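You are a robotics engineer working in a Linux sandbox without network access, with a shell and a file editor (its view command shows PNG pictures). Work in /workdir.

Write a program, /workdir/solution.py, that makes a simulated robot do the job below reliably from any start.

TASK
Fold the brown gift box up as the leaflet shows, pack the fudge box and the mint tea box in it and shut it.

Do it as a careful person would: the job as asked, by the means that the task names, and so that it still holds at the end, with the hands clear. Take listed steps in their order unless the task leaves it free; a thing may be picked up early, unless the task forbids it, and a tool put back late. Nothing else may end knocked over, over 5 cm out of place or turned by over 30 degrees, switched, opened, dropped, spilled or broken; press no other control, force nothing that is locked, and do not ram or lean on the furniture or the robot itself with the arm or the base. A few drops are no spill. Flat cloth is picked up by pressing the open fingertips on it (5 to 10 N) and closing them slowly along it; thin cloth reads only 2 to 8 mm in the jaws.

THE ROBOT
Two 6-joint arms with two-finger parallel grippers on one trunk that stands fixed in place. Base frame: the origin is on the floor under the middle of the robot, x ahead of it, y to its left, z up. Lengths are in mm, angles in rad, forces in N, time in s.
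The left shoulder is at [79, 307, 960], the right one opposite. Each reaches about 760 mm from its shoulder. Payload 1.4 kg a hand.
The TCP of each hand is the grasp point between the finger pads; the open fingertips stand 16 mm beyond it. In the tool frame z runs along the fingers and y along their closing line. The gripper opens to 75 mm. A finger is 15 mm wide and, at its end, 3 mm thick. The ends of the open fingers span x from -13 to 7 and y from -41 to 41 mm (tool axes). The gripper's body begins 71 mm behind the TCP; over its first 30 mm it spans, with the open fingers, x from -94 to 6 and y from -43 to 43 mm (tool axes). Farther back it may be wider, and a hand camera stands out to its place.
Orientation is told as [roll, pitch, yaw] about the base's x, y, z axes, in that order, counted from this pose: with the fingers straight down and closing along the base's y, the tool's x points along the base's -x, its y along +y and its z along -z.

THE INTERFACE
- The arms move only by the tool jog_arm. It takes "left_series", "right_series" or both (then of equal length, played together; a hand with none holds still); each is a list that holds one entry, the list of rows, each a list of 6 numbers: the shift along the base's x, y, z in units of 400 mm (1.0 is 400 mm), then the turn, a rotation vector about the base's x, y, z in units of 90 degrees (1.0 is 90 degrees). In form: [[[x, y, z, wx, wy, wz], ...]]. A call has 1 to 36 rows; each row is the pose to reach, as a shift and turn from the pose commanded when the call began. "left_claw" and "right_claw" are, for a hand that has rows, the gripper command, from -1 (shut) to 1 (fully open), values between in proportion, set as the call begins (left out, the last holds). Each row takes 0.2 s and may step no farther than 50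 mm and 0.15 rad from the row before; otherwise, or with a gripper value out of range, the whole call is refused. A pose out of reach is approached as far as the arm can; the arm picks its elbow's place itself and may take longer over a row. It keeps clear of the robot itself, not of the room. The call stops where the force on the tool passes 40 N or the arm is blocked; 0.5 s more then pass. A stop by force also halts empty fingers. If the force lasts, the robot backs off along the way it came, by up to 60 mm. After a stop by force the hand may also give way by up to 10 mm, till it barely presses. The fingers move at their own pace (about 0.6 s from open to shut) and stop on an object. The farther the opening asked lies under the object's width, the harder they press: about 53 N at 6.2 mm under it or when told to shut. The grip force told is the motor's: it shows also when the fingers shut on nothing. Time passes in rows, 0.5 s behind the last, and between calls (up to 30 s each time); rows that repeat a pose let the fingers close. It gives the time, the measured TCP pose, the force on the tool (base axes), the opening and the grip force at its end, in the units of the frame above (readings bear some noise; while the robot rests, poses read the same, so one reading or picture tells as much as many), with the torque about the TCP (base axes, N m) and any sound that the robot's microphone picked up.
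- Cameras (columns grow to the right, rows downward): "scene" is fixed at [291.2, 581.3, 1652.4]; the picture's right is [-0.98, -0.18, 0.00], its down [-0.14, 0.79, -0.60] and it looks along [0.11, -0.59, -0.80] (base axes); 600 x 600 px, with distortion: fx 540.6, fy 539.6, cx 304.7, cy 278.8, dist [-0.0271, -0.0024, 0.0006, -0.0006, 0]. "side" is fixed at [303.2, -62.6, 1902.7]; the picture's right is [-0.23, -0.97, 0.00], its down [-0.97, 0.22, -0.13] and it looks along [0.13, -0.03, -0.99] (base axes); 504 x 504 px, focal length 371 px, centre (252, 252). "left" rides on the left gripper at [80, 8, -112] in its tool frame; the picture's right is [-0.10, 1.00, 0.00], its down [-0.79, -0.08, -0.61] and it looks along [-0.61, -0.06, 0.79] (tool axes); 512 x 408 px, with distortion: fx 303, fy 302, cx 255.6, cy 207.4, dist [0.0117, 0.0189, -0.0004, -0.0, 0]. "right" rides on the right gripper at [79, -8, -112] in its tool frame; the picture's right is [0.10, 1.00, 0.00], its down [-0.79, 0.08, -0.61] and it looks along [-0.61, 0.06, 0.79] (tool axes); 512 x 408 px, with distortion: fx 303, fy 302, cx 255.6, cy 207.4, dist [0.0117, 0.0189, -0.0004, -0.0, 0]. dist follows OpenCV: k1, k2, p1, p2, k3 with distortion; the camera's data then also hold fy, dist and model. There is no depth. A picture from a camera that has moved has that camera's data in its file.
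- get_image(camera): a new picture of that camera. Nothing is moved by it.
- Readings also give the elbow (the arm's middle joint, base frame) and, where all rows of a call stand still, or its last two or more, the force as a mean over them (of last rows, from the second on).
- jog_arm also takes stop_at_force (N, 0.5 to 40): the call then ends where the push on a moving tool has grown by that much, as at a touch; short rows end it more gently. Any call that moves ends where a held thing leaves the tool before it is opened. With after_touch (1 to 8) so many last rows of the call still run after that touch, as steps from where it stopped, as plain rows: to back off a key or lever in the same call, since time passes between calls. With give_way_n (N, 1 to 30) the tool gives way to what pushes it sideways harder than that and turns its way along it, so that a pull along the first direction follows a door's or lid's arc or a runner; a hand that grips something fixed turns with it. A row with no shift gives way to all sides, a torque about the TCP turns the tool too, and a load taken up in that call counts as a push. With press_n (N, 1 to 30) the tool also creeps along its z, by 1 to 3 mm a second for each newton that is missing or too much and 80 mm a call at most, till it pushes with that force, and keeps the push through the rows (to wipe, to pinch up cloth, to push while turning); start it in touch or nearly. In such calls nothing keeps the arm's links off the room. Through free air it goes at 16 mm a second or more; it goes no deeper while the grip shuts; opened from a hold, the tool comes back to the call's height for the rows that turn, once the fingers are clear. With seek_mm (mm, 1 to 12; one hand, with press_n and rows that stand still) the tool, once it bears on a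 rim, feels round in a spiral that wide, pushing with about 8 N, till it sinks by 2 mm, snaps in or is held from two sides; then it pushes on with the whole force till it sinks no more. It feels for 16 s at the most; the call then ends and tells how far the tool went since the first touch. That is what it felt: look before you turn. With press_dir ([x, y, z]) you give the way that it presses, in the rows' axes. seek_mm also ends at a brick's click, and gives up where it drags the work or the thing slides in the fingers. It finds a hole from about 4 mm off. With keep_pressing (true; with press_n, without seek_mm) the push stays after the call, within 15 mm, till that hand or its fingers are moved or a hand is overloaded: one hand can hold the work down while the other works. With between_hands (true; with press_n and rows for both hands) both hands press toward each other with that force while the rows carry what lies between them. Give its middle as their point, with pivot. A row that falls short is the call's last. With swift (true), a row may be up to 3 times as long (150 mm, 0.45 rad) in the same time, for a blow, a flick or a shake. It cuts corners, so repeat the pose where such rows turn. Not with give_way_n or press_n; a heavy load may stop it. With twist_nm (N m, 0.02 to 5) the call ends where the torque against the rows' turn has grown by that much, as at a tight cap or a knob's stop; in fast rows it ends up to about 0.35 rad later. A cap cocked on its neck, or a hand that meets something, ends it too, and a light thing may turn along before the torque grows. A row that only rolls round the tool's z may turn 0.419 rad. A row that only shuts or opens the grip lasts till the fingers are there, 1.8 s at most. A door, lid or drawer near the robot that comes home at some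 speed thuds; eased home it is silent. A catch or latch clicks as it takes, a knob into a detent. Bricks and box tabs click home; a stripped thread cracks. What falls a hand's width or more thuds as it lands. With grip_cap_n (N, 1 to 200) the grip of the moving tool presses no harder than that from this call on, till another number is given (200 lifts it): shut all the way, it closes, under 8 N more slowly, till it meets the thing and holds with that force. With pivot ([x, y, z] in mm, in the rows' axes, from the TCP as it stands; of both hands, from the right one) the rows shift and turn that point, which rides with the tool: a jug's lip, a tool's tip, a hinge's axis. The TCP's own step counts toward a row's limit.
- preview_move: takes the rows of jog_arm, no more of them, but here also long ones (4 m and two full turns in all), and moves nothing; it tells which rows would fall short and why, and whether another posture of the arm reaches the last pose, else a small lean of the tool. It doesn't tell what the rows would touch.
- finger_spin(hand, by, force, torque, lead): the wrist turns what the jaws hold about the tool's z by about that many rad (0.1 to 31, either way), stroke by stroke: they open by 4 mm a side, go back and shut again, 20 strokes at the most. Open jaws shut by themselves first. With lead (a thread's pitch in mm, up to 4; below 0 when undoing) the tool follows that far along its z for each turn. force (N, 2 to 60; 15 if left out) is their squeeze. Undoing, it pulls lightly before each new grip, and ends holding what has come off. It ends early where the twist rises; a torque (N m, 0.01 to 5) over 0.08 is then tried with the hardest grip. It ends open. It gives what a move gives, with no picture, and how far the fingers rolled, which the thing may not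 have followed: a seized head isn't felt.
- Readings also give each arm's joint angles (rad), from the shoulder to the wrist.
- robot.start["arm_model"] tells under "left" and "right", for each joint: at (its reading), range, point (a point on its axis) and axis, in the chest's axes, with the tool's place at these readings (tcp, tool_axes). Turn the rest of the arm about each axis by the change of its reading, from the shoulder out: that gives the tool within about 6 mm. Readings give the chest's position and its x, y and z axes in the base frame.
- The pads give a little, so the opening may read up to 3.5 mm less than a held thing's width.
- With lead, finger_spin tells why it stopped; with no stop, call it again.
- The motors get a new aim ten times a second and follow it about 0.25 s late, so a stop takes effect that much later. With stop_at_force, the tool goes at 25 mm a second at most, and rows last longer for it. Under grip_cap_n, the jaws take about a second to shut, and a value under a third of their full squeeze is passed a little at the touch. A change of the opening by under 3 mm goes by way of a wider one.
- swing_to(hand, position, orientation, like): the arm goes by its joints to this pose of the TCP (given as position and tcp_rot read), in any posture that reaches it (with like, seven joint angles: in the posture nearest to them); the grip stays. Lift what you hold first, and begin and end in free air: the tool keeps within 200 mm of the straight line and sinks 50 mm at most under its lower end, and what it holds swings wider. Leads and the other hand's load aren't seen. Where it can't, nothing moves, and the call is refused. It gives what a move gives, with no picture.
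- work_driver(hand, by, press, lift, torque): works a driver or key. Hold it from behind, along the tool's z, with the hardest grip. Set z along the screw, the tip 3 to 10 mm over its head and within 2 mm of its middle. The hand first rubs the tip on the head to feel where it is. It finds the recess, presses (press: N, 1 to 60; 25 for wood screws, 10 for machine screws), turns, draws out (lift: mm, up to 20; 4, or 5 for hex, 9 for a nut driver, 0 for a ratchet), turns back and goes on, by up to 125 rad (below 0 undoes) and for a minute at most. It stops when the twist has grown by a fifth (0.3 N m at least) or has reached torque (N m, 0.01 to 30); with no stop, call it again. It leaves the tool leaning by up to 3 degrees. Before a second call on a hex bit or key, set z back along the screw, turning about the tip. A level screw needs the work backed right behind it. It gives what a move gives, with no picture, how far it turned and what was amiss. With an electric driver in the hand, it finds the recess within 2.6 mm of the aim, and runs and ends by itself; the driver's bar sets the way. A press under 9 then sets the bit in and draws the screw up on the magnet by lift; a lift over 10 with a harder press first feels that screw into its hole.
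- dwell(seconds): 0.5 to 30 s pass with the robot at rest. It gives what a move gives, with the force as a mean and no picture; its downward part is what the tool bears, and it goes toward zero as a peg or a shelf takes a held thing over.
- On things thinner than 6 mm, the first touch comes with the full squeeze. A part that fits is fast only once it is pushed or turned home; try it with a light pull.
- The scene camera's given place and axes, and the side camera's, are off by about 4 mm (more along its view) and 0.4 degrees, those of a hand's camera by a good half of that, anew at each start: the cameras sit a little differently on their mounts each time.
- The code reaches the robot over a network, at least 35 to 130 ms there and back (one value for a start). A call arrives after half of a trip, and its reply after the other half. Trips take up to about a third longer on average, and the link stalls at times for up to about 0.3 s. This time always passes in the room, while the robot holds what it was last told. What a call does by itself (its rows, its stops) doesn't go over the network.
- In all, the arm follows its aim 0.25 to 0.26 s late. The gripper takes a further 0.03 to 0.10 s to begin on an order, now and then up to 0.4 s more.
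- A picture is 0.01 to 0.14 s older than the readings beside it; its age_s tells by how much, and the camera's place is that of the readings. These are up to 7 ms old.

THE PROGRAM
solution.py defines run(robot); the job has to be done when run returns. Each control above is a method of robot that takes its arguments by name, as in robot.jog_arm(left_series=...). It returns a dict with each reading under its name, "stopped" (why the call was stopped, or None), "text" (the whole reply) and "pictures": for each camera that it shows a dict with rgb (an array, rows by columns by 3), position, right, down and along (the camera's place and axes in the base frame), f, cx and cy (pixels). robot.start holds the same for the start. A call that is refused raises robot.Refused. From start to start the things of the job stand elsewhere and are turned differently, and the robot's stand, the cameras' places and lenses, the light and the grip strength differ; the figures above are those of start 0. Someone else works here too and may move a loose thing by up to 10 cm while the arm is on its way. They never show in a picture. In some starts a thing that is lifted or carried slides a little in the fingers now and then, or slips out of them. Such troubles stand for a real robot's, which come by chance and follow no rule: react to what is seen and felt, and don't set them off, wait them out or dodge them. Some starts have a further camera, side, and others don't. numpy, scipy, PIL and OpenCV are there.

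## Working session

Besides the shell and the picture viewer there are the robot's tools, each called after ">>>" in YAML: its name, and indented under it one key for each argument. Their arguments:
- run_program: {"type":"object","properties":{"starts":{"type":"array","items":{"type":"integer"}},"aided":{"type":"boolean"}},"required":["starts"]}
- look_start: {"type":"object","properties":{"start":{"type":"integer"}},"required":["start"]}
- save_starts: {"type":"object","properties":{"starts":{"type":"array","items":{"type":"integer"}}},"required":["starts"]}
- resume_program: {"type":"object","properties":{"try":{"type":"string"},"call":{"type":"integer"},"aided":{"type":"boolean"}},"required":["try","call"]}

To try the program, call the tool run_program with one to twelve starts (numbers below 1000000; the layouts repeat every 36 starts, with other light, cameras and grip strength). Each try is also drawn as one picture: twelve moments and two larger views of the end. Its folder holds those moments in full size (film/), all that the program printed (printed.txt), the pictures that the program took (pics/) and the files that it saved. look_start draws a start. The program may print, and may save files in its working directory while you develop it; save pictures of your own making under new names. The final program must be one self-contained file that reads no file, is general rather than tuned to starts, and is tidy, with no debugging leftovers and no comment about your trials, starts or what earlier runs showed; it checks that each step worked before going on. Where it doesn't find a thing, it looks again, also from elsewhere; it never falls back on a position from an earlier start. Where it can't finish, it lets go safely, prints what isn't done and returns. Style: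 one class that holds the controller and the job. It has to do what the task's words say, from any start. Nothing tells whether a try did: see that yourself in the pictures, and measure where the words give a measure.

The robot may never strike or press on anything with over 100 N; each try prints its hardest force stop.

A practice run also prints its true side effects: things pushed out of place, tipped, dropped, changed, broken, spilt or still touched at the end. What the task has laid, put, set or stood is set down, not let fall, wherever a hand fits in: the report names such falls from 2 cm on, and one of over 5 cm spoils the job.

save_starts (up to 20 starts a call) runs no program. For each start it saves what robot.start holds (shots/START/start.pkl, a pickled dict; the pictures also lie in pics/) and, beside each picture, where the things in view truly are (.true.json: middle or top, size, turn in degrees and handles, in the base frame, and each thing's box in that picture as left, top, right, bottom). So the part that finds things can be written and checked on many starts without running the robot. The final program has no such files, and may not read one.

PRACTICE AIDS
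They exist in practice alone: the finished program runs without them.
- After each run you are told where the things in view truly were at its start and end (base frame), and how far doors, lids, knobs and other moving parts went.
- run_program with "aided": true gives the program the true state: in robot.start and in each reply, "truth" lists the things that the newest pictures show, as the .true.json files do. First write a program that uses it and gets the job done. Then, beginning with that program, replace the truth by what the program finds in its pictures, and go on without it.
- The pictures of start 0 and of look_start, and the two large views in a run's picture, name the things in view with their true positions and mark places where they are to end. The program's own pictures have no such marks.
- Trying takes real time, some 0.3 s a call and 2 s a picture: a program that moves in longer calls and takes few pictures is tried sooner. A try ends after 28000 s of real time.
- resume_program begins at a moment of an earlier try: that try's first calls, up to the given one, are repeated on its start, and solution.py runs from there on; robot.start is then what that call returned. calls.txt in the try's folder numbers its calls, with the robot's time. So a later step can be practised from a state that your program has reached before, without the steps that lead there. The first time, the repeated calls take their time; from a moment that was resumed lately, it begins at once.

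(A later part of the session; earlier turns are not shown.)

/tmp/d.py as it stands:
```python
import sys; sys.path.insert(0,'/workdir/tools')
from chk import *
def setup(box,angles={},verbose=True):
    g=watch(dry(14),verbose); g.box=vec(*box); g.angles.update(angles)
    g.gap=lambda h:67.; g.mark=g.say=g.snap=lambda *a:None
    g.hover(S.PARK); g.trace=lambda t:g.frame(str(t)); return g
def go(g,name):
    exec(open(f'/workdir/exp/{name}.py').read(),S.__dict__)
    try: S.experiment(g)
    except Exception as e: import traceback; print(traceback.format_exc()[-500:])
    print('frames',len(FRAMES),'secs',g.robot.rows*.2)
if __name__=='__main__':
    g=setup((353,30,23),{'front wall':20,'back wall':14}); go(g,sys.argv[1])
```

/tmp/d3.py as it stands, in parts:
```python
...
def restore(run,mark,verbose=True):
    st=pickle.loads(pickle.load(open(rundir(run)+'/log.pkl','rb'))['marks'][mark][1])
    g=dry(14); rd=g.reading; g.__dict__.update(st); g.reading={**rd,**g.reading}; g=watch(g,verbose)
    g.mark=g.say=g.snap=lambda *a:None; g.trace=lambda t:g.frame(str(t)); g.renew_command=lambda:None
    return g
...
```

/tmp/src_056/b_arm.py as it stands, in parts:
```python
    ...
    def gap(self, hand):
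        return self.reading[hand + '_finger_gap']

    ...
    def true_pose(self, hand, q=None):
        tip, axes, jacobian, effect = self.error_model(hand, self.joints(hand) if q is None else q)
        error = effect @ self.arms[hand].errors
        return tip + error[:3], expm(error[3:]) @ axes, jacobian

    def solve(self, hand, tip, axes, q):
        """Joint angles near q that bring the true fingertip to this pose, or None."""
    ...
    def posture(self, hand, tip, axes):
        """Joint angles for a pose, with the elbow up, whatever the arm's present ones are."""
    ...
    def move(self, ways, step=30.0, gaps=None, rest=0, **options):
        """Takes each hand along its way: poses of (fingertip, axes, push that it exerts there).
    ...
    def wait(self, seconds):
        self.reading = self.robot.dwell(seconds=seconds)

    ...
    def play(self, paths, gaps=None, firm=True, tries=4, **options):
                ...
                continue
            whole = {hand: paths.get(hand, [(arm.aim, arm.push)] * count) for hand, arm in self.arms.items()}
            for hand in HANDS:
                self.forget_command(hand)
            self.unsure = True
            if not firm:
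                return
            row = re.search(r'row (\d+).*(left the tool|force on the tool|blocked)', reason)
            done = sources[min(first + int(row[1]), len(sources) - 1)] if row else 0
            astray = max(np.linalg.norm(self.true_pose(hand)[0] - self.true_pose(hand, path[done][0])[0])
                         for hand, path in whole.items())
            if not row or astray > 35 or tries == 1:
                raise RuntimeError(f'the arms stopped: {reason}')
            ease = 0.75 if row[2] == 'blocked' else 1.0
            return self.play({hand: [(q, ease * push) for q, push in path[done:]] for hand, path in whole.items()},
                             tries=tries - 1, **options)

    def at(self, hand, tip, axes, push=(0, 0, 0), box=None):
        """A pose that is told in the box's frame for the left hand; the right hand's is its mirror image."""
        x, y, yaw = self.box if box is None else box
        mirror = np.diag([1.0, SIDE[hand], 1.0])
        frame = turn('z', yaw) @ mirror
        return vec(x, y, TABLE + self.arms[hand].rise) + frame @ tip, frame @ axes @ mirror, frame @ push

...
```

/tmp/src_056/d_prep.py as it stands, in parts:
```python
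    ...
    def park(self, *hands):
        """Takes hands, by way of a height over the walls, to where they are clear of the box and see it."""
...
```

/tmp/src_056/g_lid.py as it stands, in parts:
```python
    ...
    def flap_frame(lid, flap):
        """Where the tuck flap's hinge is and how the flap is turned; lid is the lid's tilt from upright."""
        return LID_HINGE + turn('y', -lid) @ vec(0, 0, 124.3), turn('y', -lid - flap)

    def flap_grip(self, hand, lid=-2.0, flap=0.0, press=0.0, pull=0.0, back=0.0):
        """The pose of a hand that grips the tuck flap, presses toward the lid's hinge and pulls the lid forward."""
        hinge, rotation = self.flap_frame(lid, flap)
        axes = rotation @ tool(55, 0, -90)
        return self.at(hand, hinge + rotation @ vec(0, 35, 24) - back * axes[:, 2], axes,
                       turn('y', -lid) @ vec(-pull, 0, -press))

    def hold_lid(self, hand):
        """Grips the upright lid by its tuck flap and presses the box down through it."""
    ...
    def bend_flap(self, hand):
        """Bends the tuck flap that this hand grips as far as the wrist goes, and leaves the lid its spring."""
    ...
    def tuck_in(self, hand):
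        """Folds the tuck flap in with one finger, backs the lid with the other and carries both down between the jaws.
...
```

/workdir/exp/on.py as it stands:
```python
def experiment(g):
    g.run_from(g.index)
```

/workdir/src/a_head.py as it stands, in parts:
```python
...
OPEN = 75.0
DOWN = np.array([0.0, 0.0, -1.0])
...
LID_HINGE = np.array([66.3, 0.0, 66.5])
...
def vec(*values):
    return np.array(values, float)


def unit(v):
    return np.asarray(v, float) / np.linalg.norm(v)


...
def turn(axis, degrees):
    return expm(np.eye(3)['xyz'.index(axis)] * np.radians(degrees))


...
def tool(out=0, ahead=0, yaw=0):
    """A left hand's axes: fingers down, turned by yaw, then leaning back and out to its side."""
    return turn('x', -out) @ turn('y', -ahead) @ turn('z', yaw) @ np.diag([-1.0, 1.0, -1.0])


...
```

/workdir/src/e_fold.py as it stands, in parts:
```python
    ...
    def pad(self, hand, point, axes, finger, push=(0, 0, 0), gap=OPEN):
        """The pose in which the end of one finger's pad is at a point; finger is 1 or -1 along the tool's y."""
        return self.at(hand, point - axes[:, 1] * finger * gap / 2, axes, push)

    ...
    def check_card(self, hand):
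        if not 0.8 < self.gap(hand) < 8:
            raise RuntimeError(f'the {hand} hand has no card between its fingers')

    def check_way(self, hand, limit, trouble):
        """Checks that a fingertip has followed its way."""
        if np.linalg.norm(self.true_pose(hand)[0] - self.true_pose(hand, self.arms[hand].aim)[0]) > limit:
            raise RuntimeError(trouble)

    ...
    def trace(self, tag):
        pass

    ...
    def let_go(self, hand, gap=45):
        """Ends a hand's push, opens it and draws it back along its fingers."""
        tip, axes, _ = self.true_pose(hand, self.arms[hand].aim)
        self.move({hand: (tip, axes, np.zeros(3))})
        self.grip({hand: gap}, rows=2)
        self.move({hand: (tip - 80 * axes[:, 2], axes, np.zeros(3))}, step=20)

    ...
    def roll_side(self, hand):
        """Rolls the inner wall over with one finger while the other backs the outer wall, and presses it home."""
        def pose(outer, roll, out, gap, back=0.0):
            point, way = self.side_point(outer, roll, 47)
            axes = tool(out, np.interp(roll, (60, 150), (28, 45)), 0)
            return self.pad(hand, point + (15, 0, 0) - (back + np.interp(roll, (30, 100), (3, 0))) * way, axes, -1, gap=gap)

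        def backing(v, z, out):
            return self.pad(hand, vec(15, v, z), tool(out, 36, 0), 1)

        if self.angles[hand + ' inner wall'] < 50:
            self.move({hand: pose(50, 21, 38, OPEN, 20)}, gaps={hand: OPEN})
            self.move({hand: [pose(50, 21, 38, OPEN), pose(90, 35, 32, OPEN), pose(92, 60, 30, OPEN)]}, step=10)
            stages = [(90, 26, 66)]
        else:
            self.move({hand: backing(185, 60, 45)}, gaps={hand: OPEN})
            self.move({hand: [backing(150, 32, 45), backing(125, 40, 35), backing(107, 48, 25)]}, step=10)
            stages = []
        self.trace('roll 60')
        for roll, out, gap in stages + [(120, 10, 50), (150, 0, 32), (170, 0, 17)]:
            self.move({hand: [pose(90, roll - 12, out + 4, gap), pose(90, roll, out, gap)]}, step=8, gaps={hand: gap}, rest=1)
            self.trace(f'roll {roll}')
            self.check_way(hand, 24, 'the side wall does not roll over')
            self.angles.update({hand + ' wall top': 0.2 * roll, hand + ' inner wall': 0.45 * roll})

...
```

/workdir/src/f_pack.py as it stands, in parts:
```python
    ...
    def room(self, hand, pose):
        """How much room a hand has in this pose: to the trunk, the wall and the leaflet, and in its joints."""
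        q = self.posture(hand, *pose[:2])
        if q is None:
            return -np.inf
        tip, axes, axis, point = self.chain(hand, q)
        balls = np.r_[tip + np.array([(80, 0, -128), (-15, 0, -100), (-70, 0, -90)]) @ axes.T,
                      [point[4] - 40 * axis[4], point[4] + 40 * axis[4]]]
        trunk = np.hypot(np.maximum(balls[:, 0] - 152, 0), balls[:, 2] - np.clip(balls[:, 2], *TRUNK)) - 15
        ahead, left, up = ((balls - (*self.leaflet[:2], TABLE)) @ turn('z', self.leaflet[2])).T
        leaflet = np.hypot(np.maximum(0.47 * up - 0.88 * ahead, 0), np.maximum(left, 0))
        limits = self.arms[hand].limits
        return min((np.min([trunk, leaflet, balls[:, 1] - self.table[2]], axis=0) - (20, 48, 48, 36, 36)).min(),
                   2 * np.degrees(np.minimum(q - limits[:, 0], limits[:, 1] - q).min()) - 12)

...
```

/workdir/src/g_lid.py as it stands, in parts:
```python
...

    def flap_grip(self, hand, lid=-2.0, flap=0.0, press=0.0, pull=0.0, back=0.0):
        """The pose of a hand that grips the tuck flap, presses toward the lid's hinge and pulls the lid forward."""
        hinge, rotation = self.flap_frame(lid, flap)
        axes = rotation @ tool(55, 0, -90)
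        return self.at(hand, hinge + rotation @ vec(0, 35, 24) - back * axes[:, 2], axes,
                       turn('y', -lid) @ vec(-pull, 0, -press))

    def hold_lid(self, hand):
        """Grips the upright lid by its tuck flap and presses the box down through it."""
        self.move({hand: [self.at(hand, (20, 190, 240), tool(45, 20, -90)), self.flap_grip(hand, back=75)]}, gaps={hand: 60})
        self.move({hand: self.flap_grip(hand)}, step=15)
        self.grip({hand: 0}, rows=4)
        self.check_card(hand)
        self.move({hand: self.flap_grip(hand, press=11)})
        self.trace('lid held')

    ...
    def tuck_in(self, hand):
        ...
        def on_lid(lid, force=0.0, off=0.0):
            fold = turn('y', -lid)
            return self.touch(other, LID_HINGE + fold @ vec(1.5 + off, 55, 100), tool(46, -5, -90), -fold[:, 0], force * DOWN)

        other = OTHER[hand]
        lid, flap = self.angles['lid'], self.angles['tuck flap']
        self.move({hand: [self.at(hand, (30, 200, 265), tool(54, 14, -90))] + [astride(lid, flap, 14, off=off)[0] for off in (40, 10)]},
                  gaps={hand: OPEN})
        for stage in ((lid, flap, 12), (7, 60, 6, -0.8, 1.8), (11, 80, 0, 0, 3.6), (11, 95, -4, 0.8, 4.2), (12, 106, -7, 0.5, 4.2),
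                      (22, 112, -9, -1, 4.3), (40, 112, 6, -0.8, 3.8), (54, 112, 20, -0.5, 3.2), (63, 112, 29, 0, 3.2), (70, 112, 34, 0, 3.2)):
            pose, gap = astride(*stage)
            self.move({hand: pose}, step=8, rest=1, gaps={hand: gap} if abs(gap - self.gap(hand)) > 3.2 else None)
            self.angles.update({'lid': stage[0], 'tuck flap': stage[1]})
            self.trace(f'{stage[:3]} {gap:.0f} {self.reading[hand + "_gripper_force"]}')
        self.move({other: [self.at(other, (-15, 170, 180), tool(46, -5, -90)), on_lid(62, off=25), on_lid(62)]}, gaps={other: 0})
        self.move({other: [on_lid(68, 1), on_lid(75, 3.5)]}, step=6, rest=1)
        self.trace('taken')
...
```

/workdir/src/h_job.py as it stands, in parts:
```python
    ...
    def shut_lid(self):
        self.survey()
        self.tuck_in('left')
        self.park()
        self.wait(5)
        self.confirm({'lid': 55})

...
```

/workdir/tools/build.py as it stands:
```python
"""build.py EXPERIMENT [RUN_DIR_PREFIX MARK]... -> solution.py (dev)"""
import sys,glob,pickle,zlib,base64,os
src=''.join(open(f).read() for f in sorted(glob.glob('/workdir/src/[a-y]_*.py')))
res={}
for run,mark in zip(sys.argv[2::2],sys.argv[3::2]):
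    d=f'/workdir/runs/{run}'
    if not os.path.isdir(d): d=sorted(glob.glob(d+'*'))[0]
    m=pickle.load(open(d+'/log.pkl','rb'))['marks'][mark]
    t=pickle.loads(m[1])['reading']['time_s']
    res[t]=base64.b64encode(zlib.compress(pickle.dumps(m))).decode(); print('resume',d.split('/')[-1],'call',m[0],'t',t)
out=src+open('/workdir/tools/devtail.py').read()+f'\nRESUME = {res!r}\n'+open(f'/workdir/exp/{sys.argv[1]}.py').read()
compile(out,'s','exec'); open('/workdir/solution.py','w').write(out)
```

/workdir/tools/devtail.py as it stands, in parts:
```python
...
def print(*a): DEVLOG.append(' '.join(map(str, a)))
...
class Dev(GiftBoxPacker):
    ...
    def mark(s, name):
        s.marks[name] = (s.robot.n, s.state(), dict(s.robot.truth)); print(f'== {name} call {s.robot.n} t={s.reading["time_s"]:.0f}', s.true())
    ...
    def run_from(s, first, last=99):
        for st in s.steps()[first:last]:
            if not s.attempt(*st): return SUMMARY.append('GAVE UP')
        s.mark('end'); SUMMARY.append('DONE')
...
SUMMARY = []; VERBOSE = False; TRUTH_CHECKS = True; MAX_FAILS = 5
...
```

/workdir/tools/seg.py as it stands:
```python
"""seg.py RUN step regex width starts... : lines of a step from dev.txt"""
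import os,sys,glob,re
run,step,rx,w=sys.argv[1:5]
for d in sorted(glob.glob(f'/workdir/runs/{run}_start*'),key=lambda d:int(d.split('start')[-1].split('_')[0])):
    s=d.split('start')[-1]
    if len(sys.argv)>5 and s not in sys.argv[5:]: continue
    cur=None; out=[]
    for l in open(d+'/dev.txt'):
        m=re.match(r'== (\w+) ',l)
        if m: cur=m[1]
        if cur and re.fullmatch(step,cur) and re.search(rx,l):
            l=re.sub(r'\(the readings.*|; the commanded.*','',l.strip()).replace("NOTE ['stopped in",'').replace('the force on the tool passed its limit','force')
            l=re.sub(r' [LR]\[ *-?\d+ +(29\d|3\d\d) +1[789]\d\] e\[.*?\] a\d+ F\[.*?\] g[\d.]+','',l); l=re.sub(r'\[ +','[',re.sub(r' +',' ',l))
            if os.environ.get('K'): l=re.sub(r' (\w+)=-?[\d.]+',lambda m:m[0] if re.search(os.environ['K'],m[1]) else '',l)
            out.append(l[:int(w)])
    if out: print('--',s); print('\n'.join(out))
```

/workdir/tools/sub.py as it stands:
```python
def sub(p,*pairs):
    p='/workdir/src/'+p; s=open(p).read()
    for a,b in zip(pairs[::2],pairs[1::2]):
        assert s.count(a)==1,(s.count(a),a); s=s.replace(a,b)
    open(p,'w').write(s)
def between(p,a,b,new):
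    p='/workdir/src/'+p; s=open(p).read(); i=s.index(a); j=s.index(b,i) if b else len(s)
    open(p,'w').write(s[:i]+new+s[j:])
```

```bash
cd /workdir && sed -n '/def bend_flap/,/^    def [a-z_]*(self, hand):$/p' runs/047_start14/solution.py | head -40;  sed 's/np.float64//g' runs/047_start14/printed.txt | sed -E 's/ (Lbaea|Rbaea|Lfrea|Rfrea|Linwa|Rinwa|Louwa|Rouwa|Lwato|Rwato|bawa|frwa)=[-0-9.]+//g; s/ +/ /g' | cut -c1-170 | tail -12
```

```text
    def bend_flap(self, hand):
        """Bends the tuck flap that this hand grips forward, but only so far that it keeps its spring."""
        self.move({hand: [self.flap_grip(hand, flap, press=6) for flap in np.linspace(0, 96, 6)]}, step=12, rest=2)
        self.trace('bent')
        self.wait(2)
        self.move({hand: [self.flap_grip(hand, flap) for flap in (80, 65, 52)]}, step=15)
        self.angles['tuck flap'] = 52
        self.let_go(hand)
        self.trace('flap')

    def tuck_in(self):
        def on_flap(lid, flap, force=0.0, off=0.0, reach=42):
            hinge, rotation = self.flap_frame(lid, flap)
            way = -rotation[:, 0]
            point = hinge + rotation @ vec(1.5 + off, -10, reach)
            return self.touch('right', point, tool(35, np.interp(lid, (0, 60), (20, 32)), -90), way,
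                              force * unit(vec(66.3, -10, 66.5) - point))

        def behind(off, up=0.0, force=0.0):
            return self.at('left', (76 + off, 5, 48 + up), tool(35, 0, -90), (-force, 0, 0))

        self.move({'right': [on_flap(-2, 52, 0, 60), on_flap(-2, 52, 0, 15)]}, gaps={'right': 0})
        for stages in (((-2, 52), (8, 57, 0.5), (18, 61, 1)), ((30, 65, 1.3), (42, 68, 1.6))):
            self.move({'right': [on_flap(*stage) for stage in stages]}, step=8, rest=1)
            self.trace(f'lid {stages[-1]}')
        self.move({'left': [self.at('left', (60, 200, 200), tool(35, 0, -90)), behind(18, 70), behind(15)]}, gaps={'left': 0})
        self.move({'left': behind(0)}, step=6)
        self.trace('behind')
        for stages in (((45, 80, 3), (48, 95, 5)), ((50, 105, 6), (52, 113, 7)), ((58, 113, 7), (63, 113, 7)), ((68, 111, 6), (70, 108, 5))):
            self.move({'right': [on_flap(*stage) for stage in stages], 'left': [behind(0, 0, 0.7 * stage[2] - 1) for stage in stages]},
                      step=6, rest=1)
            self.trace(f'lid {stages[-1]}')
        self.move({'right': [on_flap(69, 100), on_flap(69, 100, 0, 20)], 'left': [behind(0), behind(10)]}, step=8, rest=1)
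        self.trace('off')

# ======== development harness
import pickle, base64, traceback, zlib
np.set_printoptions(suppress=True, precision=1, linewidth=200)
class Tap:
    def __init__(s, robot, n=0):
#400 far L[ 42 58 135] e[5 4 0] a1 F[-2 2 0] g0.0 | Lliwi=148 li=-2 tufl=2 box[397, -4, 742]0/0
#402 left L[ 39 167 158] e[ 4 2 -1] a1 F[-1 0 -2] g0.0 | Lliwi=87 li=-2 tufl=2 box[397, -4, 742]-1/0
#411 EST 0.43 [398. 1. -1.3] d[-0.3 1.8 -0.7] | Lliwi=87 box[397, -4, 741]-1/0
#415 lid held L[ 72 35 217] e[1 0 2] a0 F[ 1 0 11] g2.2 R[-10 348 191] e[0 0 1] a0 F[2 0 1] g45.3 | Lliwi=87 box[396, -4, 741]-1/0
#417 half R[ 26 107 136] e[-6 -1 -1] a1 F[4 2 0] g0.0 | Lliwi=87 li=-2 Rliwi=79 tufl=2 box[396, -3, 742]-1/0
#418 far R[ 42 58 136] e[6 4 1] a2 F[-2 4 0] g0.0 | Lliwi=87 li=-2 Rliwi=152 tufl=2 box[396, -3, 742]-1/0
#420 left R[ 38 166 161] e[3 1 1] a1 F[ 0 -1 -2] g0.0 | Lliwi=87 li=-2 Rliwi=90 tufl=2 box[396, -3, 742]-1/0
== wings call 421 t=708 Lliwi=87 li=-2 Rliwi=90 tufl=2 box[396, -3, 742]-1/0
#422 bent L[ 62 34 194] e[-2 -1 4] a1 F[-2 2 8] g2.2 | Lliwi=87 li=9 Rliwi=90 tufl=90 box[396, -3, 753]-2/10
#427 flap L[ 35 103 243] e[5 3 4] a2 F[ 3 -1 1] g45.4 | Lliwi=87 Rliwi=90 tufl=46 box[413, -3, 741]-1/0
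#432 EST 0.47 [416.2 2.1 -0.7] d[18.2 1.2 0.6] li=2 tufl=70 | Lliwi=87 Rliwi=90 tufl=46 box[413, -3, 741]-1/0
== flap call 432 t=724 Lliwi=87 Rliwi=90 tufl=46 box[413, -3, 741]-1/0
```

View /workdir/runs/057_start0/film/09_753s.png

```text
The path /workdir/runs/057_start0/film/09_753s.png does not exist. Please provide a valid path.
```

```bash
cd /workdir && sed -n 1,40p tools/chk.py | cut -c1-200; cat /tmp/d3.py | head -30 | cut -c1-200
```

```text
"""offline clearance checks and drawings"""
from dev import *
from scipy.spatial import cKDTree, ConvexHull
vec,tool,turn,cos,sin,unit=S.vec,S.tool,S.turn,S.cos,S.sin,S.unit
def hullpts(P,d=4):
    H=ConvexHull(P,qhull_options='QJ'); out=[]
    for t in H.simplices:
        a,b,c=P[t]; n=int(max(np.linalg.norm(b-a),np.linalg.norm(c-a),np.linalg.norm(c-b))/d)+1
        i,j=np.meshgrid(np.arange(n+1),np.arange(n+1)); m=i+j<=n
        out.append(a+np.outer(i[m]/n,b-a)+np.outer(j[m]/n,c-a))
    return np.unique(np.round(np.vstack(out)/2)*2,axis=0)
F=S.FINGER
FS=[np.r_[F*(1,0,1),F][[0,1,2,k,6,7,8,9,k+7,13]] for k in (2,)]+[np.array([(x,y*t,z) for x,t,z in ((7,12,-40),(-42,12,-40),(-66,17,-57),(-94,22,-66),(-94,22,-87),(7,22,-87)) for y in (0,1)],float)]
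FS[0]=np.array([(x,y*t,z) for x,t,z in ((7,3,0),(-8,3,0),(-42,12,-40),(7,12,-40)) for y in (0,1)],float)
FP=np.vstack([hullpts(f) for f in FS]); BODY=np.array([(x,y,z) for x in (-94,6) for y in (-43,43) for z in (-87,-112)],float); BP=hullpts(BODY,6)
def parts(g,hand,q,gap):
    tip,axes,_=g.true_pose(hand,q); _,_,axis,point=g.chain(hand,q); W=lambda P:tip+P@axes.T
    out={}
    for s,n in ((1,'f+'),(-1,'f-')):
        P=FP*(1,s,1)+(0,s*gap/2,0); far=P[:,2]<-14
        out[n]=(W(P[far]),0); out['tip'+n[1]]=(W(P[~far]),0)
    out['body']=(W(BP),0)
    wrist,cam=W(vec(-44,0,-125)),W(vec(80,0,-128))
    elbow=point[2]+55*unit(np.cross(point[3]-point[2],axis[2])*np.sign(axis[2]@np.cross(point[2]-point[1],point[3]-point[2])))
    for n,a,b,r in (('upper',point[1],point[2],42),('fore',elbow,point[3],36),('j4',point[3],point[4],36),('wrist',point[4],W(vec(-44,0,-140)),33),('stalk',wrist,cam,5),('cam',cam,cam,16),('j5',point[
        out[n]=(np.linspace(a,b,12),r)
    return out
def polypts(P,d=3):
    n=np.cross(P[1]-P[0],P[2]-P[0]); e1=unit(P[1]-P[0]); e2=unit(np.cross(n,e1)); Q=np.c_[(P-P[0])@e1,(P-P[0])@e2].astype(np.float32)
    G=np.array([(x,y) for x in np.arange(Q[:,0].min(),Q[:,0].max(),d) for y in np.arange(Q[:,1].min(),Q[:,1].max(),d) if cv2.pointPolygonTest(Q,(float(x),float(y)),False)>=0]).reshape(-1,2)
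    return np.vstack([P[0]+np.outer(G[:,0],e1)+np.outer(G[:,1],e2),np.linspace(P,np.roll(P,-1,0),40).reshape(-1,3)])
def sh(n): return ''.join(w[0].upper() if w in S.HANDS else w[:2] for w in n.split())
LOC={}
def panelpts(g,angles):
    out={}
    for (n,pn),P in zip(S.PANELS.items(),g.panels(angles=angles)):
        O=np.c_[np.array(pn[3],float),np.zeros(len(P))]
        if n not in LOC: LOC[n]=polypts(O)
        A=np.linalg.lstsq(np.c_[O[:,:2],np.ones(len(O))],P,rcond=None)[0]
        out[n]=np.c_[LOC[n][:,:2],np.ones(len(LOC[n]))]@A
import sys; sys.path.insert(0,'/tmp')
from d import *
S.Dev=types.SimpleNamespace()
def restore(run,mark,verbose=True):
    st=pickle.loads(pickle.load(open(rundir(run)+'/log.pkl','rb'))['marks'][mark][1])
    g=dry(14); rd=g.reading; g.__dict__.update(st); g.reading={**rd,**g.reading}; g=watch(g,verbose)
    g.mark=g.say=g.snap=lambda *a:None; g.trace=lambda t:g.frame(str(t)); g.renew_command=lambda:None
    return g
if __name__=='__main__':
    g=restore(sys.argv[2],sys.argv[3])
    T={'fudge box':vec(209,333,-4),'mint tea box':vec(247,-374,-35)}
    g.find_item=lambda n:g.items.update({n:T[n]}); g.look=lambda n:None; g.fit_item=lambda n,v,c,x,s:(x,1.); g.check_grip=lambda *a:None
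    g.robot.truth={n:dict(centre=0,yaw=0,tilt=0) for n in T}
    def li(h,n): g.move({h: g.at(h, (-10, 25, 135), tool(5, 10, -90))}); return np.zeros((2,3))
    g.look_inside=li
    go(g,sys.argv[1])
    if len(sys.argv)>4: render(views=((-70,20),),w=320,cols=4)
```

```bash
cd /workdir && cat > /tmp/e1.py <<'EOF'
import sys; sys.path.insert(0,'/tmp')
from d3 import *
g=restore('057_start0','16',False)
np.set_printoptions(suppress=True,precision=0,linewidth=200)
print(np.degrees(g.arms['left'].limits).T)
for bx in (380,400,430):
  g.box=vec(bx,0,0)
  for out in (45,55,65,75,85):
    for pitch in (0,):
      def pose(lid,flap):
        hinge,rot=g.flap_frame(lid,flap); return g.at('left',hinge+rot@vec(0,35 if out<70 else 50,24),rot@tool(out,0,-90))
      q=g.posture('left',*pose(-2,0)[:2]); q0=q
      if q is None: print(bx,out,'none'); continue
      last=0
      for t in range(0,130,4):
        q2=g.solve('left',*pose(.08*t,.92*t)[:2],q)
        if q2 is None: break
        q=q2; last=t
      print(bx,out,last,np.degrees(q0),np.degrees(q))
EOF
python3 /tmp/e1.py
```

```text
[[-148.  -88.    2.  -88.    2. -118.]
 [ 173.  118.  175.   88.  178.  118.]]
380 45 80 [ 23.  28.  77.  52.  47. -60.] [ 43.  18. 159. -83.  87. -86.]
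380 55 80 [ 20.  25.  87.  41.  38. -59.] [ 36.  19. 160. -86.  69. -86.]
380 65 76 [ 17.  23.  96.  27.  28. -56.] [ 28.  18. 157. -81.  51. -84.]
380 75 76 [ 13.  22. 106.  12.  18. -51.] [ 19.  22. 155. -83.  32. -85.]
380 85 76 [ 11.  24. 118. -28.  10. -26.] [ 15.  27. 149. -85.  18. -83.]
400 45 80 [ 22.  33.  69.  55.  47. -62.] [ 40.  20. 156. -81.  84. -86.]
400 55 80 [ 19.  29.  80.  44.  37. -61.] [ 33.  21. 156. -84.  67. -87.]
400 65 80 [ 16.  27.  90.  31.  28. -57.] [ 26.  24. 154. -85.  50. -87.]
400 75 80 [ 12.  26.  99.  16.  17. -53.] [ 18.  26. 151. -85.  31. -87.]
400 85 80 [ 10.  27. 112. -25.   9. -28.] [ 14.  31. 145. -85.  17. -86.]
430 45 84 [ 21.  41.  56.  62.  46. -63.] [ 37.  27. 151. -86.  80. -89.]
430 55 80 [ 18.  37.  68.  50.  37. -63.] [ 30.  24. 150. -80.  63. -87.]
430 65 80 [ 15.  34.  79.  36.  27. -59.] [ 24.  26. 147. -81.  47. -87.]
430 75 84 [ 11.  32.  89.  21.  17. -55.] [ 16.  32. 144. -86.  30. -90.]
430 85 88 [  9.  32. 103. -19.   9. -29.] [ 13.  37. 138. -86.  16. -92.]
```

```bash
cd /workdir && cat > /tmp/e1.py <<'EOF'
import sys; sys.path.insert(0,'/tmp')
from d3 import *
g=restore('057_start0','16',False)
np.set_printoptions(suppress=True,precision=0,linewidth=200)
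for box in ((400,0,0),(430,0,0),(430,-40,0),(420,0,15),(420,0,-15),(420,0,-25),(420,0,30)):
  g.box=vec(*box); row=[]
  for out in (20,35,55,80,85,90,95,100):
      def pose(lid,flap):
        hinge,rot=g.flap_frame(lid,flap); return g.at('left',hinge+rot@vec(0,35 if out<70 else 62,30),rot@tool(out,0,-90))
      q=g.posture('left',*pose(-2,0)[:2]); q0=q
      if q is None: row.append(f'{out}:none'); continue
      last=0
      for t in range(0,140,3):
        q2=g.solve('left',*pose(.1*t,.9*t)[:2],q)
        if q2 is None: break
        q=q2; last=t
      row.append(f'{out}:{last}')
  print(box,*row)
EOF
python3 /tmp/e1.py
```

```text
(400, 0, 0) 20:none 35:81 55:78 80:78 85:78 90:75 95:none 100:none
(430, 0, 0) 20:none 35:84 55:81 80:84 85:84 90:87 95:none 100:none
(430, -40, 0) 20:none 35:none 55:84 80:84 85:87 90:90 95:0 100:none
(420, 0, 15) 20:87 35:84 55:81 80:72 85:69 90:60 95:none 100:none
(420, 0, -15) 20:none 35:none 55:none 80:none 85:none 90:none 95:none 100:none
(420, 0, -25) 20:none 35:none 55:none 80:none 85:none 90:none 95:none 100:none
(420, 0, 30) 20:90 35:87 55:81 80:66 85:60 90:45 95:none 100:none
```

```bash
cd /workdir && K='xx' python3 tools/seg.py 057 '1' 'item|gripped|in hand|down|FAIL|NOTE|lay the' 200 14 23;  K='xx' python3 tools/seg.py 057 '12|13' 'item|gripped|in hand|down|inside|FAIL|NOTE|pack the' 150 22 0; K='Lou|Lwa|Lin|bawa|frwa|Lba|Lfr' python3 tools/seg.py 057 '11' 'EST|roll|loose|press|free|FAIL|NOTE|held' 190 6 | head -24
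```

```text
-- 14
lay the blank in reach f[209, 333, 750]-4/0 m[247, -374, 750]145/0
#48 item [199. 339. -4.] 0.89 L[26 383 77] e[-3 0 0] a1 F[-1 -1 1] g75.0 | box[305, -44, 741]15/0
#50 item [207.5 339.5 -4.5] 0.95 L[12 388 76] e[-2 0 -1] a1 F[3 0 0] g75.0 | box[305, -44, 741]15/0
#52 gripped L[5 392 9] e[0 -1 0] a0 F[1 -1 0] g51.8 | box[305, -44, 741]15/0
#54 row 13 (left hand): the held thing left the tool
#54 FAIL store<make_room<lay_blank L[193 429 38] e[0 0 0] a0 F[3 0 -1] g10.9 | box[305, -44, 741]15/0
Trouble in the step "lay the blank in reach": the arms stopped: stopped in row 13 (left hand): the held thing left the tool
#69 item [325.2 395.3 -2.8] 0.96 L[131 415 79] e[-2 1 0] a1 F[-1 0 2] g74.6 | box[305, -44, 741]15/0
#71 gripped L[132 415 8] e[-1 0 -1] a0 F[0 0 0] g51.4 | box[305, -44, 741]15/0
#74 in hand [-0.7 0.6] 0.99 L[194 431 37] e[0 1 -3] a0 F[-3 0 -1] g51.4 | box[305, -44, 741]15/0
#76 down L[195 431 9] e[1 2 1] a0 F[0 1 5] g51.4 | box[305, -44, 741]15/0
-- 23
lay the blank in reach f[680, 230, 750]-62/0 m[552, -319, 750]64/0
#55 item [669.1 246.1 -59.9] 0.95 L[179 282 57] e[-4 0 -1] a1 F[-1 -1 0] g74.8 | box[462, 1, 741]0/0
#57 gripped L[211 241 18] e[4 0 9] a1 F[2 1 3] g51.3 | box[462, 1, 741]0/0
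#57 FAIL pick<store<make_room L[211 241 18] e[4 0 9] a1 F[2 1 3] g51.3 | box[462, 1, 741]0/0
Trouble in the step "lay the blank in reach": the left arm cannot reach [669. 246. 775.].
#70 item [673.2 247.2 -59.8] 0.96 L[181 281 59] e[-2 1 0] a1 F[2 1 1] g75.1 | box[462, 1, 741]0/0
#70 FAIL pick<store<make_room L[181 281 59] e[-2 1 0] a1 F[2 1 1] g75.1 | box[462, 1, 741]0/0
Trouble in the step "lay the blank in reach": the left arm cannot reach [670. 253. 756.].
#83 item [672.9 246.9 -60.1] 0.94 L[180 282 59] e[-4 2 0] a1 F[-2 0 0] g75.1 | box[462, 1, 741]0/0
#83 FAIL pick<store<make_room L[180 282 59] e[-4 2 0] a1 F[-2 0 0] g75.1 | box[462, 1, 741]0/0
Trouble in the step "lay the blank in reach": the left arm cannot reach [669. 253. 756.].
-- 0
pack the fudge box f[497, 418, 750]-180/0 m[464, -472, 750]11/0
#371 item [497.8 425.8 -0.2] 0.98 L[18 423 67] e[-4 -2 -3] a1 F[0 0 1] g74.9 | box[421, -1, 741]-2/0
#373 gripped L[58 427 9] e[-3 0 0] a0 F[0 0 1] g51.7 | box[421, -1, 741]-2/0
#376 in hand [0.7 -0.1] 0.98 L[-22 190 91] e[-2 0 -4] a1 F[0 1 -3] g51.7 | box[421, -1, 741]-2/0
#378 down L[7 38 19] e[-3 -2 7] a0 F[-2 1 9] g51.4 | box[424, -2, 741]-3/0
#382 inside [434.3 36.3 -3.4] 0.97 L[-10 26 135] e[0 1 0] a1 F[-3 3 -1] g75.3 | box[424, -1, 741]-3/0
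pack the mint tea box f[433, 36, 753]177/0 m[464, -472, 750]11/0
#390 item [466.5 -470.5 12.5] 0.95 R[26 484 68] e[-4 -3 -2] a1 F[0 0 0] g75.0 | box[424, -1, 741]-3/0
#392 item [466.4 -470.6 11.4] 0.97 R[23 476 68] e[-4 -1 -2] a1 F[2 2 0] g75.0 | box[424, -1, 741]-3/0
#394 gripped R[58 469 10] e[-3 1 1] a0 F[-1 0 0] g53.5 | box[424, -1, 741]-3/0
#397 in hand [0.8 0.1] 0.96 R[-17 187 98] e[3 -3 3] a1 F[1 0 -2] g52.9 | box[424, -1, 741]-3/0
#399 down R[12 41 15] e[-2 1 3] a0 F[-2 1 6] g52.9 | box[425, -1, 741]-3/0
#403 inside [437.1 -39.9 -0.7] 0.93 R[-10 26 135] e[0 1 0] a0 F[-3 3 -1] g74.8 | box[423, -6, 741]-1/0
-- 22
pack the fudge box f[495, 420, 750]-180/0 m[263, -246, 750]62/0
#361 item [497.4 425.4 0.4] 0.97 L[9 424 68] e[-3 -1 -2] a1 F[-1 0 0] g74.9 | box[423, 1, 741]-3/0
#363 gripped L[48 428 9] e[-1 1 0] a0 F[-1 0 1] g51.6 | box[423, 1, 741]-3/0
#364 row 3 (left hand): the held thing left the tool
#364 FAIL pick<pack<pack_item L[48 427 34] e[0 0 0] a0 F[0 0 0] g18.8 | box[423, 1, 741]-3/0
Trouble in the step "pack the fudge box": the arms stopped: stopped in row 3 (left hand): the held thing left the tool
#379 item [491.6 424.6 1.6] 0.96 L[2 423 68] e[-4 -1 -2] a1 F[1 0 0] g74.8 | box[423, 1, 741]-3/0
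#381 gripped L[40 426 9] e[-2 0 0] a0 F[-2 -1 0] g51.7 | box[423, 1, 741]-3/0
#384 in hand [-0.8 3.5] 0.96 L[-23 189 92] e[-3 -1 -3] a1 F[0 0 -3] g51.7 | box[423, 1, 741]-3/0
#386 down L[6 39 13] e[-5 -1 5] a1 F[-3 1 8] g51.6 | box[425, 1, 741]-3/0
#390 inside [435. 38. -4.5] 0.95 L[-9 25 134] e[1 0 -1] a1 F[-2 1 0] g74.7 | box[423, 3, 741]-4/0
pack the mint tea box f[433, 42, 753]175/0 m[263, -246, 750]62/0
#398 item [266.7 -239.3 63.8] 0.93 R[-162 290 68] e[-5 -1 -2] a1 F[0 0 1] g75.3 | box[423, 3, 741]-4/0
#400 gripped R[-144 256 8] e[-3 2 -1] a1 F[-1 0 0] g53.5 | box[423, 3, 741]-4/0
#403 in hand [6. 4.] 0.97 R[-18 189 95] e[2 -1 0] a1 F[1 -1 -1] g53.4 | box[423, 3, 741]-4/0
#405 down R[6 40 12] e[-3 0 4] a1 F[-1 0 6] g53.4 | box[424, 3, 741]-4/0
#409 inside [436.2 -37.8 -4.3] 0.94 R[-10 25 137] e[0 0 2] a1 F[-3 3 -1] g74.9 | box[422, -3, 741]-3/0
-- 6
#363 EST 0.49 [419.6 -2.2 -0.8] d[0. 0.1 0. ] | bawa=86 frwa=90 Lbaea=90 Lfrea=93 Linwa=22 Louwa=49 box[413, -11, 741]-1/0
#367 held R[-67 48 33] e[-2 3 -2] a1 F[-1 2 9] g2.2 | bawa=86 frwa=90 Lbaea=90 Lfrea=93 Linwa=22 Louwa=49 box[415, -11, 741]0/0
#369 roll 60 L[14 95 78] e[-1 4 -1] a0 F[-3 4 2] g74.8 | bawa=86 frwa=90 Lbaea=91 Lfrea=93 Linwa=49 Louwa=90 Lwato=15 box[415, -11, 741]0/0
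#370 roll 90 L[17 82 65] e[2 -1 5] a1 F[-1 2 2] g66.0 | bawa=86 frwa=90 Lbaea=91 Lfrea=93 Linwa=74 Louwa=90 Lwato=15 box[415, -11, 741]0/0
#371 roll 120 L[17 79 51] e[2 -4 5] a2 F[0 0 2] g49.8 | bawa=86 frwa=90 Lbaea=90 Lfrea=93 Linwa=104 Louwa=90 Lwato=13 box[415, -11, 741]0/0
#372 roll 150 L[19 86 39] e[4 -4 7] a1 F[1 0 3] g31.9 | bawa=86 frwa=90 Lbaea=90 Lfrea=92 Linwa=136 Louwa=90 Lwato=11 box[415, -11, 741]0/0
#373 roll 170 L[20 94 37] e[5 -4 11] a2 F[-2 2 4] g18.1 | bawa=86 frwa=90 Lbaea=90 Lfrea=90 Linwa=131 Louwa=90 Lwato=33 box[415, -11, 741]0/0
#376 row 4 (left hand): the held thing left the tool
#376 FAIL let_go<lock_side L[20 94 36] e[0 0 0] a0 F[0 0 1] g18.9 R[-61 57 59] e[0 0 0] a0 F[1 0 1] g35.0 | bawa=86 frwa=90 Lbaea=90 Lfrea=90 Linwa=131 Louwa=90 Lwato=32 box[416, -11, 741]0/
Trouble in the step "lock the left side": the arms stopped: stopped in row 4 (left hand): the held thing left the tool
#377 row 1 (left hand): the held thing left the tool
#393 EST 0.57 [409.8 -6.2 5.7] d[-10.2 -6.2 5.7] | bawa=86 frwa=90 Lbaea=88 Lfrea=89 Linwa=74 Louwa=52 Lwato=18 box[403, -16, 741]6/0
#397 held R[-68 46 34] e[-3 1 -1] a1 F[0 1 9] g2.4 | bawa=86 frwa=90 Lbaea=88 Lfrea=89 Linwa=74 Louwa=52 Lwato=18 box[412, -9, 741]1/0
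#399 roll 60 L[16 78 61] e[1 5 -2] a1 F[-2 4 -1] g75.1 | bawa=86 frwa=90 Lbaea=88 Lfrea=89 Linwa=75 Louwa=80 Lwato=17 box[412, -9, 742]1/0
#400 roll 120 L[17 90 48] e[2 7 2] a1 F[0 2 2] g64.4 | bawa=86 frwa=91 Lbaea=88 Lfrea=89 Linwa=110 Louwa=72 Lwato=2 box[412, -9, 742]1/0
#401 roll 150 L[19 89 43] e[4 -2 11] a1 F[-2 1 7] g64.1 | bawa=86 frwa=90 Lbaea=91 Lfrea=89 Linwa=112 Louwa=76 Lwato=6 box[412, -9, 741]1/0
#402 roll 170 L[21 91 43] e[6 -7 17] a2 F[-7 2 9] g64.0 | bawa=86 frwa=90 Lbaea=90 Lfrea=89 Linwa=112 Louwa=76 Lwato=6 box[412, -9, 741]1/0
#407 loose L[37 100 43] e[9 -8 18] a3 F[-3 0 6] g64.0 | bawa=86 frwa=90 Lbaea=88 Lfrea=89 Linwa=112 Louwa=75 Lwato=6 box[431, -7, 743]2/1
#408 press 16 9.3 L[43 96 41] e[15 -4 22] a5 F[-6 1 21] g64.1 | bawa=86 frwa=90 Lbaea=89 Lfrea=90 Linwa=112 Louwa=76 Lwato=6 box[439, -10, 741]4/0
#409 press 26 9.3 L[42 96 38] e[14 -4 19] a5 F[-6 0 27] g64.1 | bawa=86 frwa=90 Lbaea=89 Lfrea=90 Linwa=112 Louwa=76 Lwato=6 box[440, -10, 742]4/0
#410 row 6 (left hand): the arm was blocked
#410 FAIL press_home<lock_side L[50 92 51] e[0 0 0] a0 F[-1 1 4] g63.8 | bawa=86 frwa=90 Lbaea=88 Lfrea=90 Linwa=113 Louwa=76 Lwato=6 box[440, -10, 741]4/0
#422 EST 0.54 [434.6 -17.9 9.3] d[14.6 -10. 9.3] | bawa=86 frwa=90 Lbaea=88 Lfrea=90 Linwa=58 Louwa=40 Lwato=5 box[429, -27, 741]10/0
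```

```bash
cd /workdir && python3 - <<'EOF'
import sys; sys.path.insert(0,'tools')
from sub import *
sub('b_arm.py','''            done = sources[min(first + int(row[1]), len(sources) - 1)] if row else 0
            astray = max(np.linalg.norm(self.true_pose(hand)[0] - self.true_pose(hand, path[done][0])[0])
                         for hand, path in whole.items())
            if not row or astray > 35 or tries == 1:
''','''            done = sources[min(first + int(row[1]), len(sources) - 1)] if row else 0
            astray = {i: max(np.linalg.norm(self.true_pose(hand)[0] - self.true_pose(hand, path[i][0])[0])
                             for hand, path in whole.items()) for i in range(done, max(done - 4, -1), -1)}
            done = next((i for i in astray if astray[i] < 30), None)
            if not row or done is None or tries == 1:
''')
sub('e_fold.py','''            return self.pad(hand, vec(15, v, z), tool(out, 36, 0), 1)
''','''            return self.pad(hand, vec(15, v, z), tool(out, 28, 0), 1, gap=66)
''','''            stages = [(90, 26, 66)]
        else:
            self.move({hand: backing(185, 60, 45)}, gaps={hand: OPEN})
            self.move({hand: [backing(150, 32, 45), backing(125, 40, 35), backing(107, 48, 25)]}, step=10)
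            stages = []
''','''        else:
            self.move({hand: backing(185, 60, 45)}, gaps={hand: 66})
            self.move({hand: [backing(150, 32, 45), backing(125, 40, 45), backing(105, 48, 42)]}, step=10)
''','in stages + [(120, 10, 50), (150, 0, 32), (170, 0, 17)]:','in (90, 26, 66), (120, 10, 50), (150, 0, 32), (170, 0, 17):',
'''            self.check_way(hand, 24, 'the side wall does not roll over')
''','''            self.check_way(hand, 24 * (self.gap(hand) < gap + 8), 'the side wall does not roll over')
''')
sub('f_pack.py','''                   2 * np.degrees(np.minimum(q - limits[:, 0], limits[:, 1] - q).min()) - 12)''',
'''                   2 * np.degrees(np.minimum(q - limits[:, 0], limits[:, 1] - q).min()) - 12, np.degrees(q[2]) - 30)''')
between('g_lid.py','    def flap_grip','    def hold_lid','''    def flap_grip(self, hand, lid=-2.0, flap=0.0, press=0.0, back=0.0):
        """The pose of a hand that grips the tuck flap and presses toward the lid's hinge."""
        hinge, rotation = self.flap_frame(lid, flap)
        axes = rotation @ tool(55, 0, -90)
        return self.at(hand, hinge + rotation @ vec(0, 35, 40) - back * axes[:, 2], axes, turn('y', -lid) @ DOWN * press)

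''')
between('g_lid.py','    def bend_flap','    def tuck_in','''    def bend_flap(self, hand):
        """Bends the tuck flap that this hand grips as far as the wrist goes, and presses it on with the upper finger."""
        def pressing(lid, flap, force, gap=26):
            hinge, rotation = self.flap_frame(lid, flap)
            point = hinge + rotation @ vec(1.5, 35, 34)
            return self.pad(hand, point - 7 * axes[:, 0], axes, 1, force * unit(LID_HINGE + (-25, 35, 0) - point), gap)

        most = next((total for total in range(88, 70, -2)
                     if self.solve(hand, *self.flap_grip(hand, 8, total - 3)[:2], self.arms[hand].aim) is not None), 70)
        axes = turn('y', -most) @ tool(55, 0, -90)
        self.move({hand: [self.flap_grip(hand, 0.12 * total, 0.88 * total, 5) for total in np.linspace(0, most, 6)]},
                  step=12, rest=2)
        self.trace(f'flap bent {most}')
        self.check_card(hand)
        self.move({hand: pressing(10, most - 4, 5, 10)}, gaps={hand: 10}, rest=1)
        self.trace('flap a')
        self.move({hand: pressing(9, 90, 7)}, gaps={hand: 26}, rest=1)
        self.trace('flap b')
        self.move({hand: pressing(5, 104, 8.5)}, step=5, rest=1)
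        self.trace('flap c')
        self.wait(5)
        self.move({hand: [pressing(4, 85, 4), pressing(2, 62, 0)]}, step=10)
        self.angles.update({'lid': 0, 'tuck flap': 56})
        self.let_go(hand, 50)
        self.trace('creased')

''')
sub('g_lid.py','''for stage in ((lid, flap, 12), (7, 60, 6, -0.8, 1.8), (11, 80, 0, 0, 3.6), (11, 95''','''for stage in ((lid, flap, 10), (9, 68, 5, -0.5, 1.8), (13, 82, 0, 0.3, 3.4), (12, 95''')
open('exp/lid.py','w').write('''def experiment(g):
    Dev.only = 'lid|tuck|front wall|back wall'
    g.angles.update({'lid': 0, 'tuck flap': 0})
    g.run_from(16, 17)
    g.mark('17'); g.index = 17
    g.shut_lid(); g.mark('end'); SUMMARY.append('DONE')
''')
EOF
python3 /tmp/d3.py lid 057_start0 16 2>&1 | cut -c1-150 | head -20; python3 tools/build.py lid 057_start0 16 057_start3 16 057_start22 16
```

```text
Traceback (most recent call last):
  File "/tmp/d.py", line 9, in go
    try: S.experiment(g)
         ~~~~~~~~~~~~^^^
  File "<string>", line 4, in experiment
AttributeError: 'GiftBoxPacker' object has no attribute 'run_from'

frames 0 secs 0.0
resume 057_start0 call 461 t 730.2
resume 057_start3 call 480 t 756.4
resume 057_start22 call 467 t 740.8
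```

```bash
cd /workdir && cat > exp/t.py <<'EOF'
def experiment(g):
    g.hold_lid('left'); g.bend_flap('left'); g.park(); g.tuck_in('left')
EOF
python3 /tmp/d3.py t 057_start0 16 2>&1 | cut -c1-150 | head -16
```

```text
call 3 grip<hold_lid : l.f+/tufl, l.f-/tufl
Traceback (most recent call last):
  File "/tmp/d.py", line 9, in go
    try: S.experiment(g)
         ~~~~~~~~~~~~^^^
  File "<string>", line 2, in experiment
  File "sol", line 1295, in hold_lid
  File "sol", line 838, in check_card
RuntimeError: the left hand has no card between its fingers

frames 0 secs 5.300000000000001
```

>>> resume_program:
  try: "057_start0"
  call: 461
  aided: true

```text
start 0: the program ran to its end; ended at 745 s after 27 calls; force stops 5, the hardest at 55 N; side effects: mint tea box was let fall 3 cm into its place; picture: runs/058_start0/film.png
truly, at the start (base frame, mm): brown gift box middle [412.0, -100.0, 741.0], turned -86.0 degrees; fudge box middle [576.0, 158.0, 750.0], turned 102.0 degrees; brown gift box inside top [416.0, -99.0, 743.0], turned -86.0 degrees; mint tea box middle [464.0, -472.0, 750.0], turned 11.0 degrees; brown gift box right inner wall middle [426.0, -306.0, 741.0], turned to 0.0 degrees (shut 90.0, open 0.0); brown gift box left inner wall middle [398.0, 107.0, 741.0], turned to 0.0 degrees (shut 90.0, open 0.0); brown gift box right wall top middle [423.0, -271.0, 741.0], turned to 0.0 degrees (shut 90.0, open 0.0); brown gift box right front ear middle [325.0, -234.0, 741.0], turned to -0.0 degrees (shut 90.0, open 0.0); brown gift box left wall top middle [400.0, 72.0, 741.0], turned to 0.0 degrees (shut 90.0, open 0.0); brown gift box right outer wall middle [421.0, -235.0, 741.0], turned to 0.0 degrees (shut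 90.0, open 0.0)
truly, at the end (base frame, mm): brown gift box middle [479.0, 69.0, 741.0], turned -96.0 degrees; fudge box middle [470.0, 50.0, 753.0], turned 175.0 degrees; brown gift box inside top [483.0, 69.0, 743.0], turned -96.0 degrees; mint tea box middle [451.0, -65.0, 767.0], turned -17.0 degrees; brown gift box left inner wall middle [501.0, 275.0, 742.0], turned to 0.3 degrees (shut 90.0, open 0.0); brown gift box right lid wing middle [542.0, -55.0, 870.0], turned to 0.0 degrees (shut 90.0, open 0.0); brown gift box left wall top middle [497.0, 240.0, 742.0], turned to -0.3 degrees (shut 90.0, open 0.0); brown gift box right wall top middle [468.0, -30.0, 807.0], turned to 88.0 degrees (shut 90.0, open 0.0); brown gift box left front ear middle [451.0, 171.0, 775.0], turned to 92.3 degrees (shut 90.0, open 0.0); brown gift box right front ear middle [430.0, -26.0, 775.0], turned to 89.7 degrees (shut 90.0, open 0.0); brown gift box left lid wing middle [566.0, 177.0, 870.0], turned to 0.1 degrees (shut 90.0, open 0.0); brown gift box right outer wall middle [468.0, -34.0, 774.0], turned to 89.5 degrees (shut 90.0, open 0.0); brown gift box left outer wall middle [493.0, 204.0, 742.0], turned to 0.4 degrees (shut 90.0, open 0.0); brown gift box right inner wall middle [469.0, -27.0, 775.0], turned to 91.4 degrees (shut 90.0, open 0.0); brown gift box right back ear middle [506.0, -34.0, 775.0], turned to 89.5 degrees (shut 90.0, open 0.0); brown gift box left back ear middle [528.0, 164.0, 775.0], turned to 90.2 degrees (shut 90.0, open 0.0)
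truly, parts that move: brown gift box right inner wall turns from 90 (shut) to 0 (open) degrees: 0 at the start, 0 to 106.8 on the way, 91.4 at the end; brown gift box left inner wall turns from 90 (shut) to 0 (open) degrees: 0 at the start, 0 to 0.8 on the way, 0.3 at the end; brown gift box right wall top turns from 90 (shut) to 0 (open) degrees: 0 at the start, -0.3 to 98.7 on the way, 88 at the end; brown gift box right front ear turns from 90 (shut) to 0 (open) degrees: -0 at the start, -25.1 to 152.9 on the way, 89.7 at the end; brown gift box left wall top turns from 90 (shut) to 0 (open) degrees: 0 at the start, -0.7 to 1 on the way, -0.3 at the end; brown gift box right outer wall turns from 90 (shut) to 0 (open) degrees: 0 at the start, -0.1 to 90.5 on the way, 89.5 at the end; brown gift box right back ear turns from 90 (shut) to 0 (open) degrees: 0 at the start, -8 to 150.3 on the way, 89.5 at the end; brown gift box front wall turns from 90 (shut) to 0 (open) degrees: 0 at the start, 0 to 145.5 on the way, 84.3 at the end
[16 #466 hold_lid<turn_flap: the left arm cannot reach [552. 208. 997.]] [16 #476 hold_lid<turn_flap: the left arm cannot reach [552. 208. 997.]] [16 #482 hold_lid<turn_flap: the left arm cannot reach [551. 208. 997.]] GAVE UP DIED RuntimeError('the left arm cannot reach [ 539.  267. 1005.]')
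```

```bash
cd /workdir && cat > exp/t.py <<'EOF'
def experiment(g):
    g.check_card=lambda h:None
    g.hold_lid('left'); g.bend_flap('left'); g.park(); g.tuck_in('left')
EOF
python3 /tmp/d3.py t 057_start0 16 2>&1 | cut -c1-150 | head -16; tail -c 300 solution.py
```

```text
call 3 grip<hold_lid : l.f+/tufl, l.f-/tufl
call 4 hold_lid<experiment : l.f+/tufl, l.f-/tufl
call 5 bend_flap<experiment : l.f+/tufl, l.f-/tufl
call 7 bend_flap<experiment : joint 5 l4
call 8 bend_flap<experiment : joint 5 l4
call 9 bend_flap<experiment : joint 7 l4
call 11 grip<let_go : l.f+/tufl
call 12 let_go<bend_flap : joint 5 l3
call 13 park<experiment : joint 5 l3
call 15 tuck_in<experiment : l.f-/tufl
call 16 tuck_in<experiment : l.f-/tufl
call 17 tuck_in<experiment : l.f-/tufl
call 18 tuck_in<experiment : l.f+/li, l.f+/tufl, l.f-/tufl
call 19 tuck_in<experiment : l.f+/li, l.f+/tufl, l.f-/tufl
call 20 tuck_in<experiment : l.f+/li, l.f+/tufl, l.f-/tufl
call 21 tuck_in<experiment : l.f+/li, l.f+/tufl
uadBzCe6WByl4a0n1754HhCslGfvLPIDd8gB2zQMyXmy5ZLEOeWCNhH+pKi9MoPv/AOOXHy4='}
def experiment(g):
    Dev.only = 'lid|tuck|front wall|back wall'
    g.angles.update({'lid': 0, 'tuck flap': 0})
    g.run_from(16, 17)
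    g.mark('17'); g.index = 17
    g.shut_lid(); g.mark('end'); SUMMARY.append('DONE')
```

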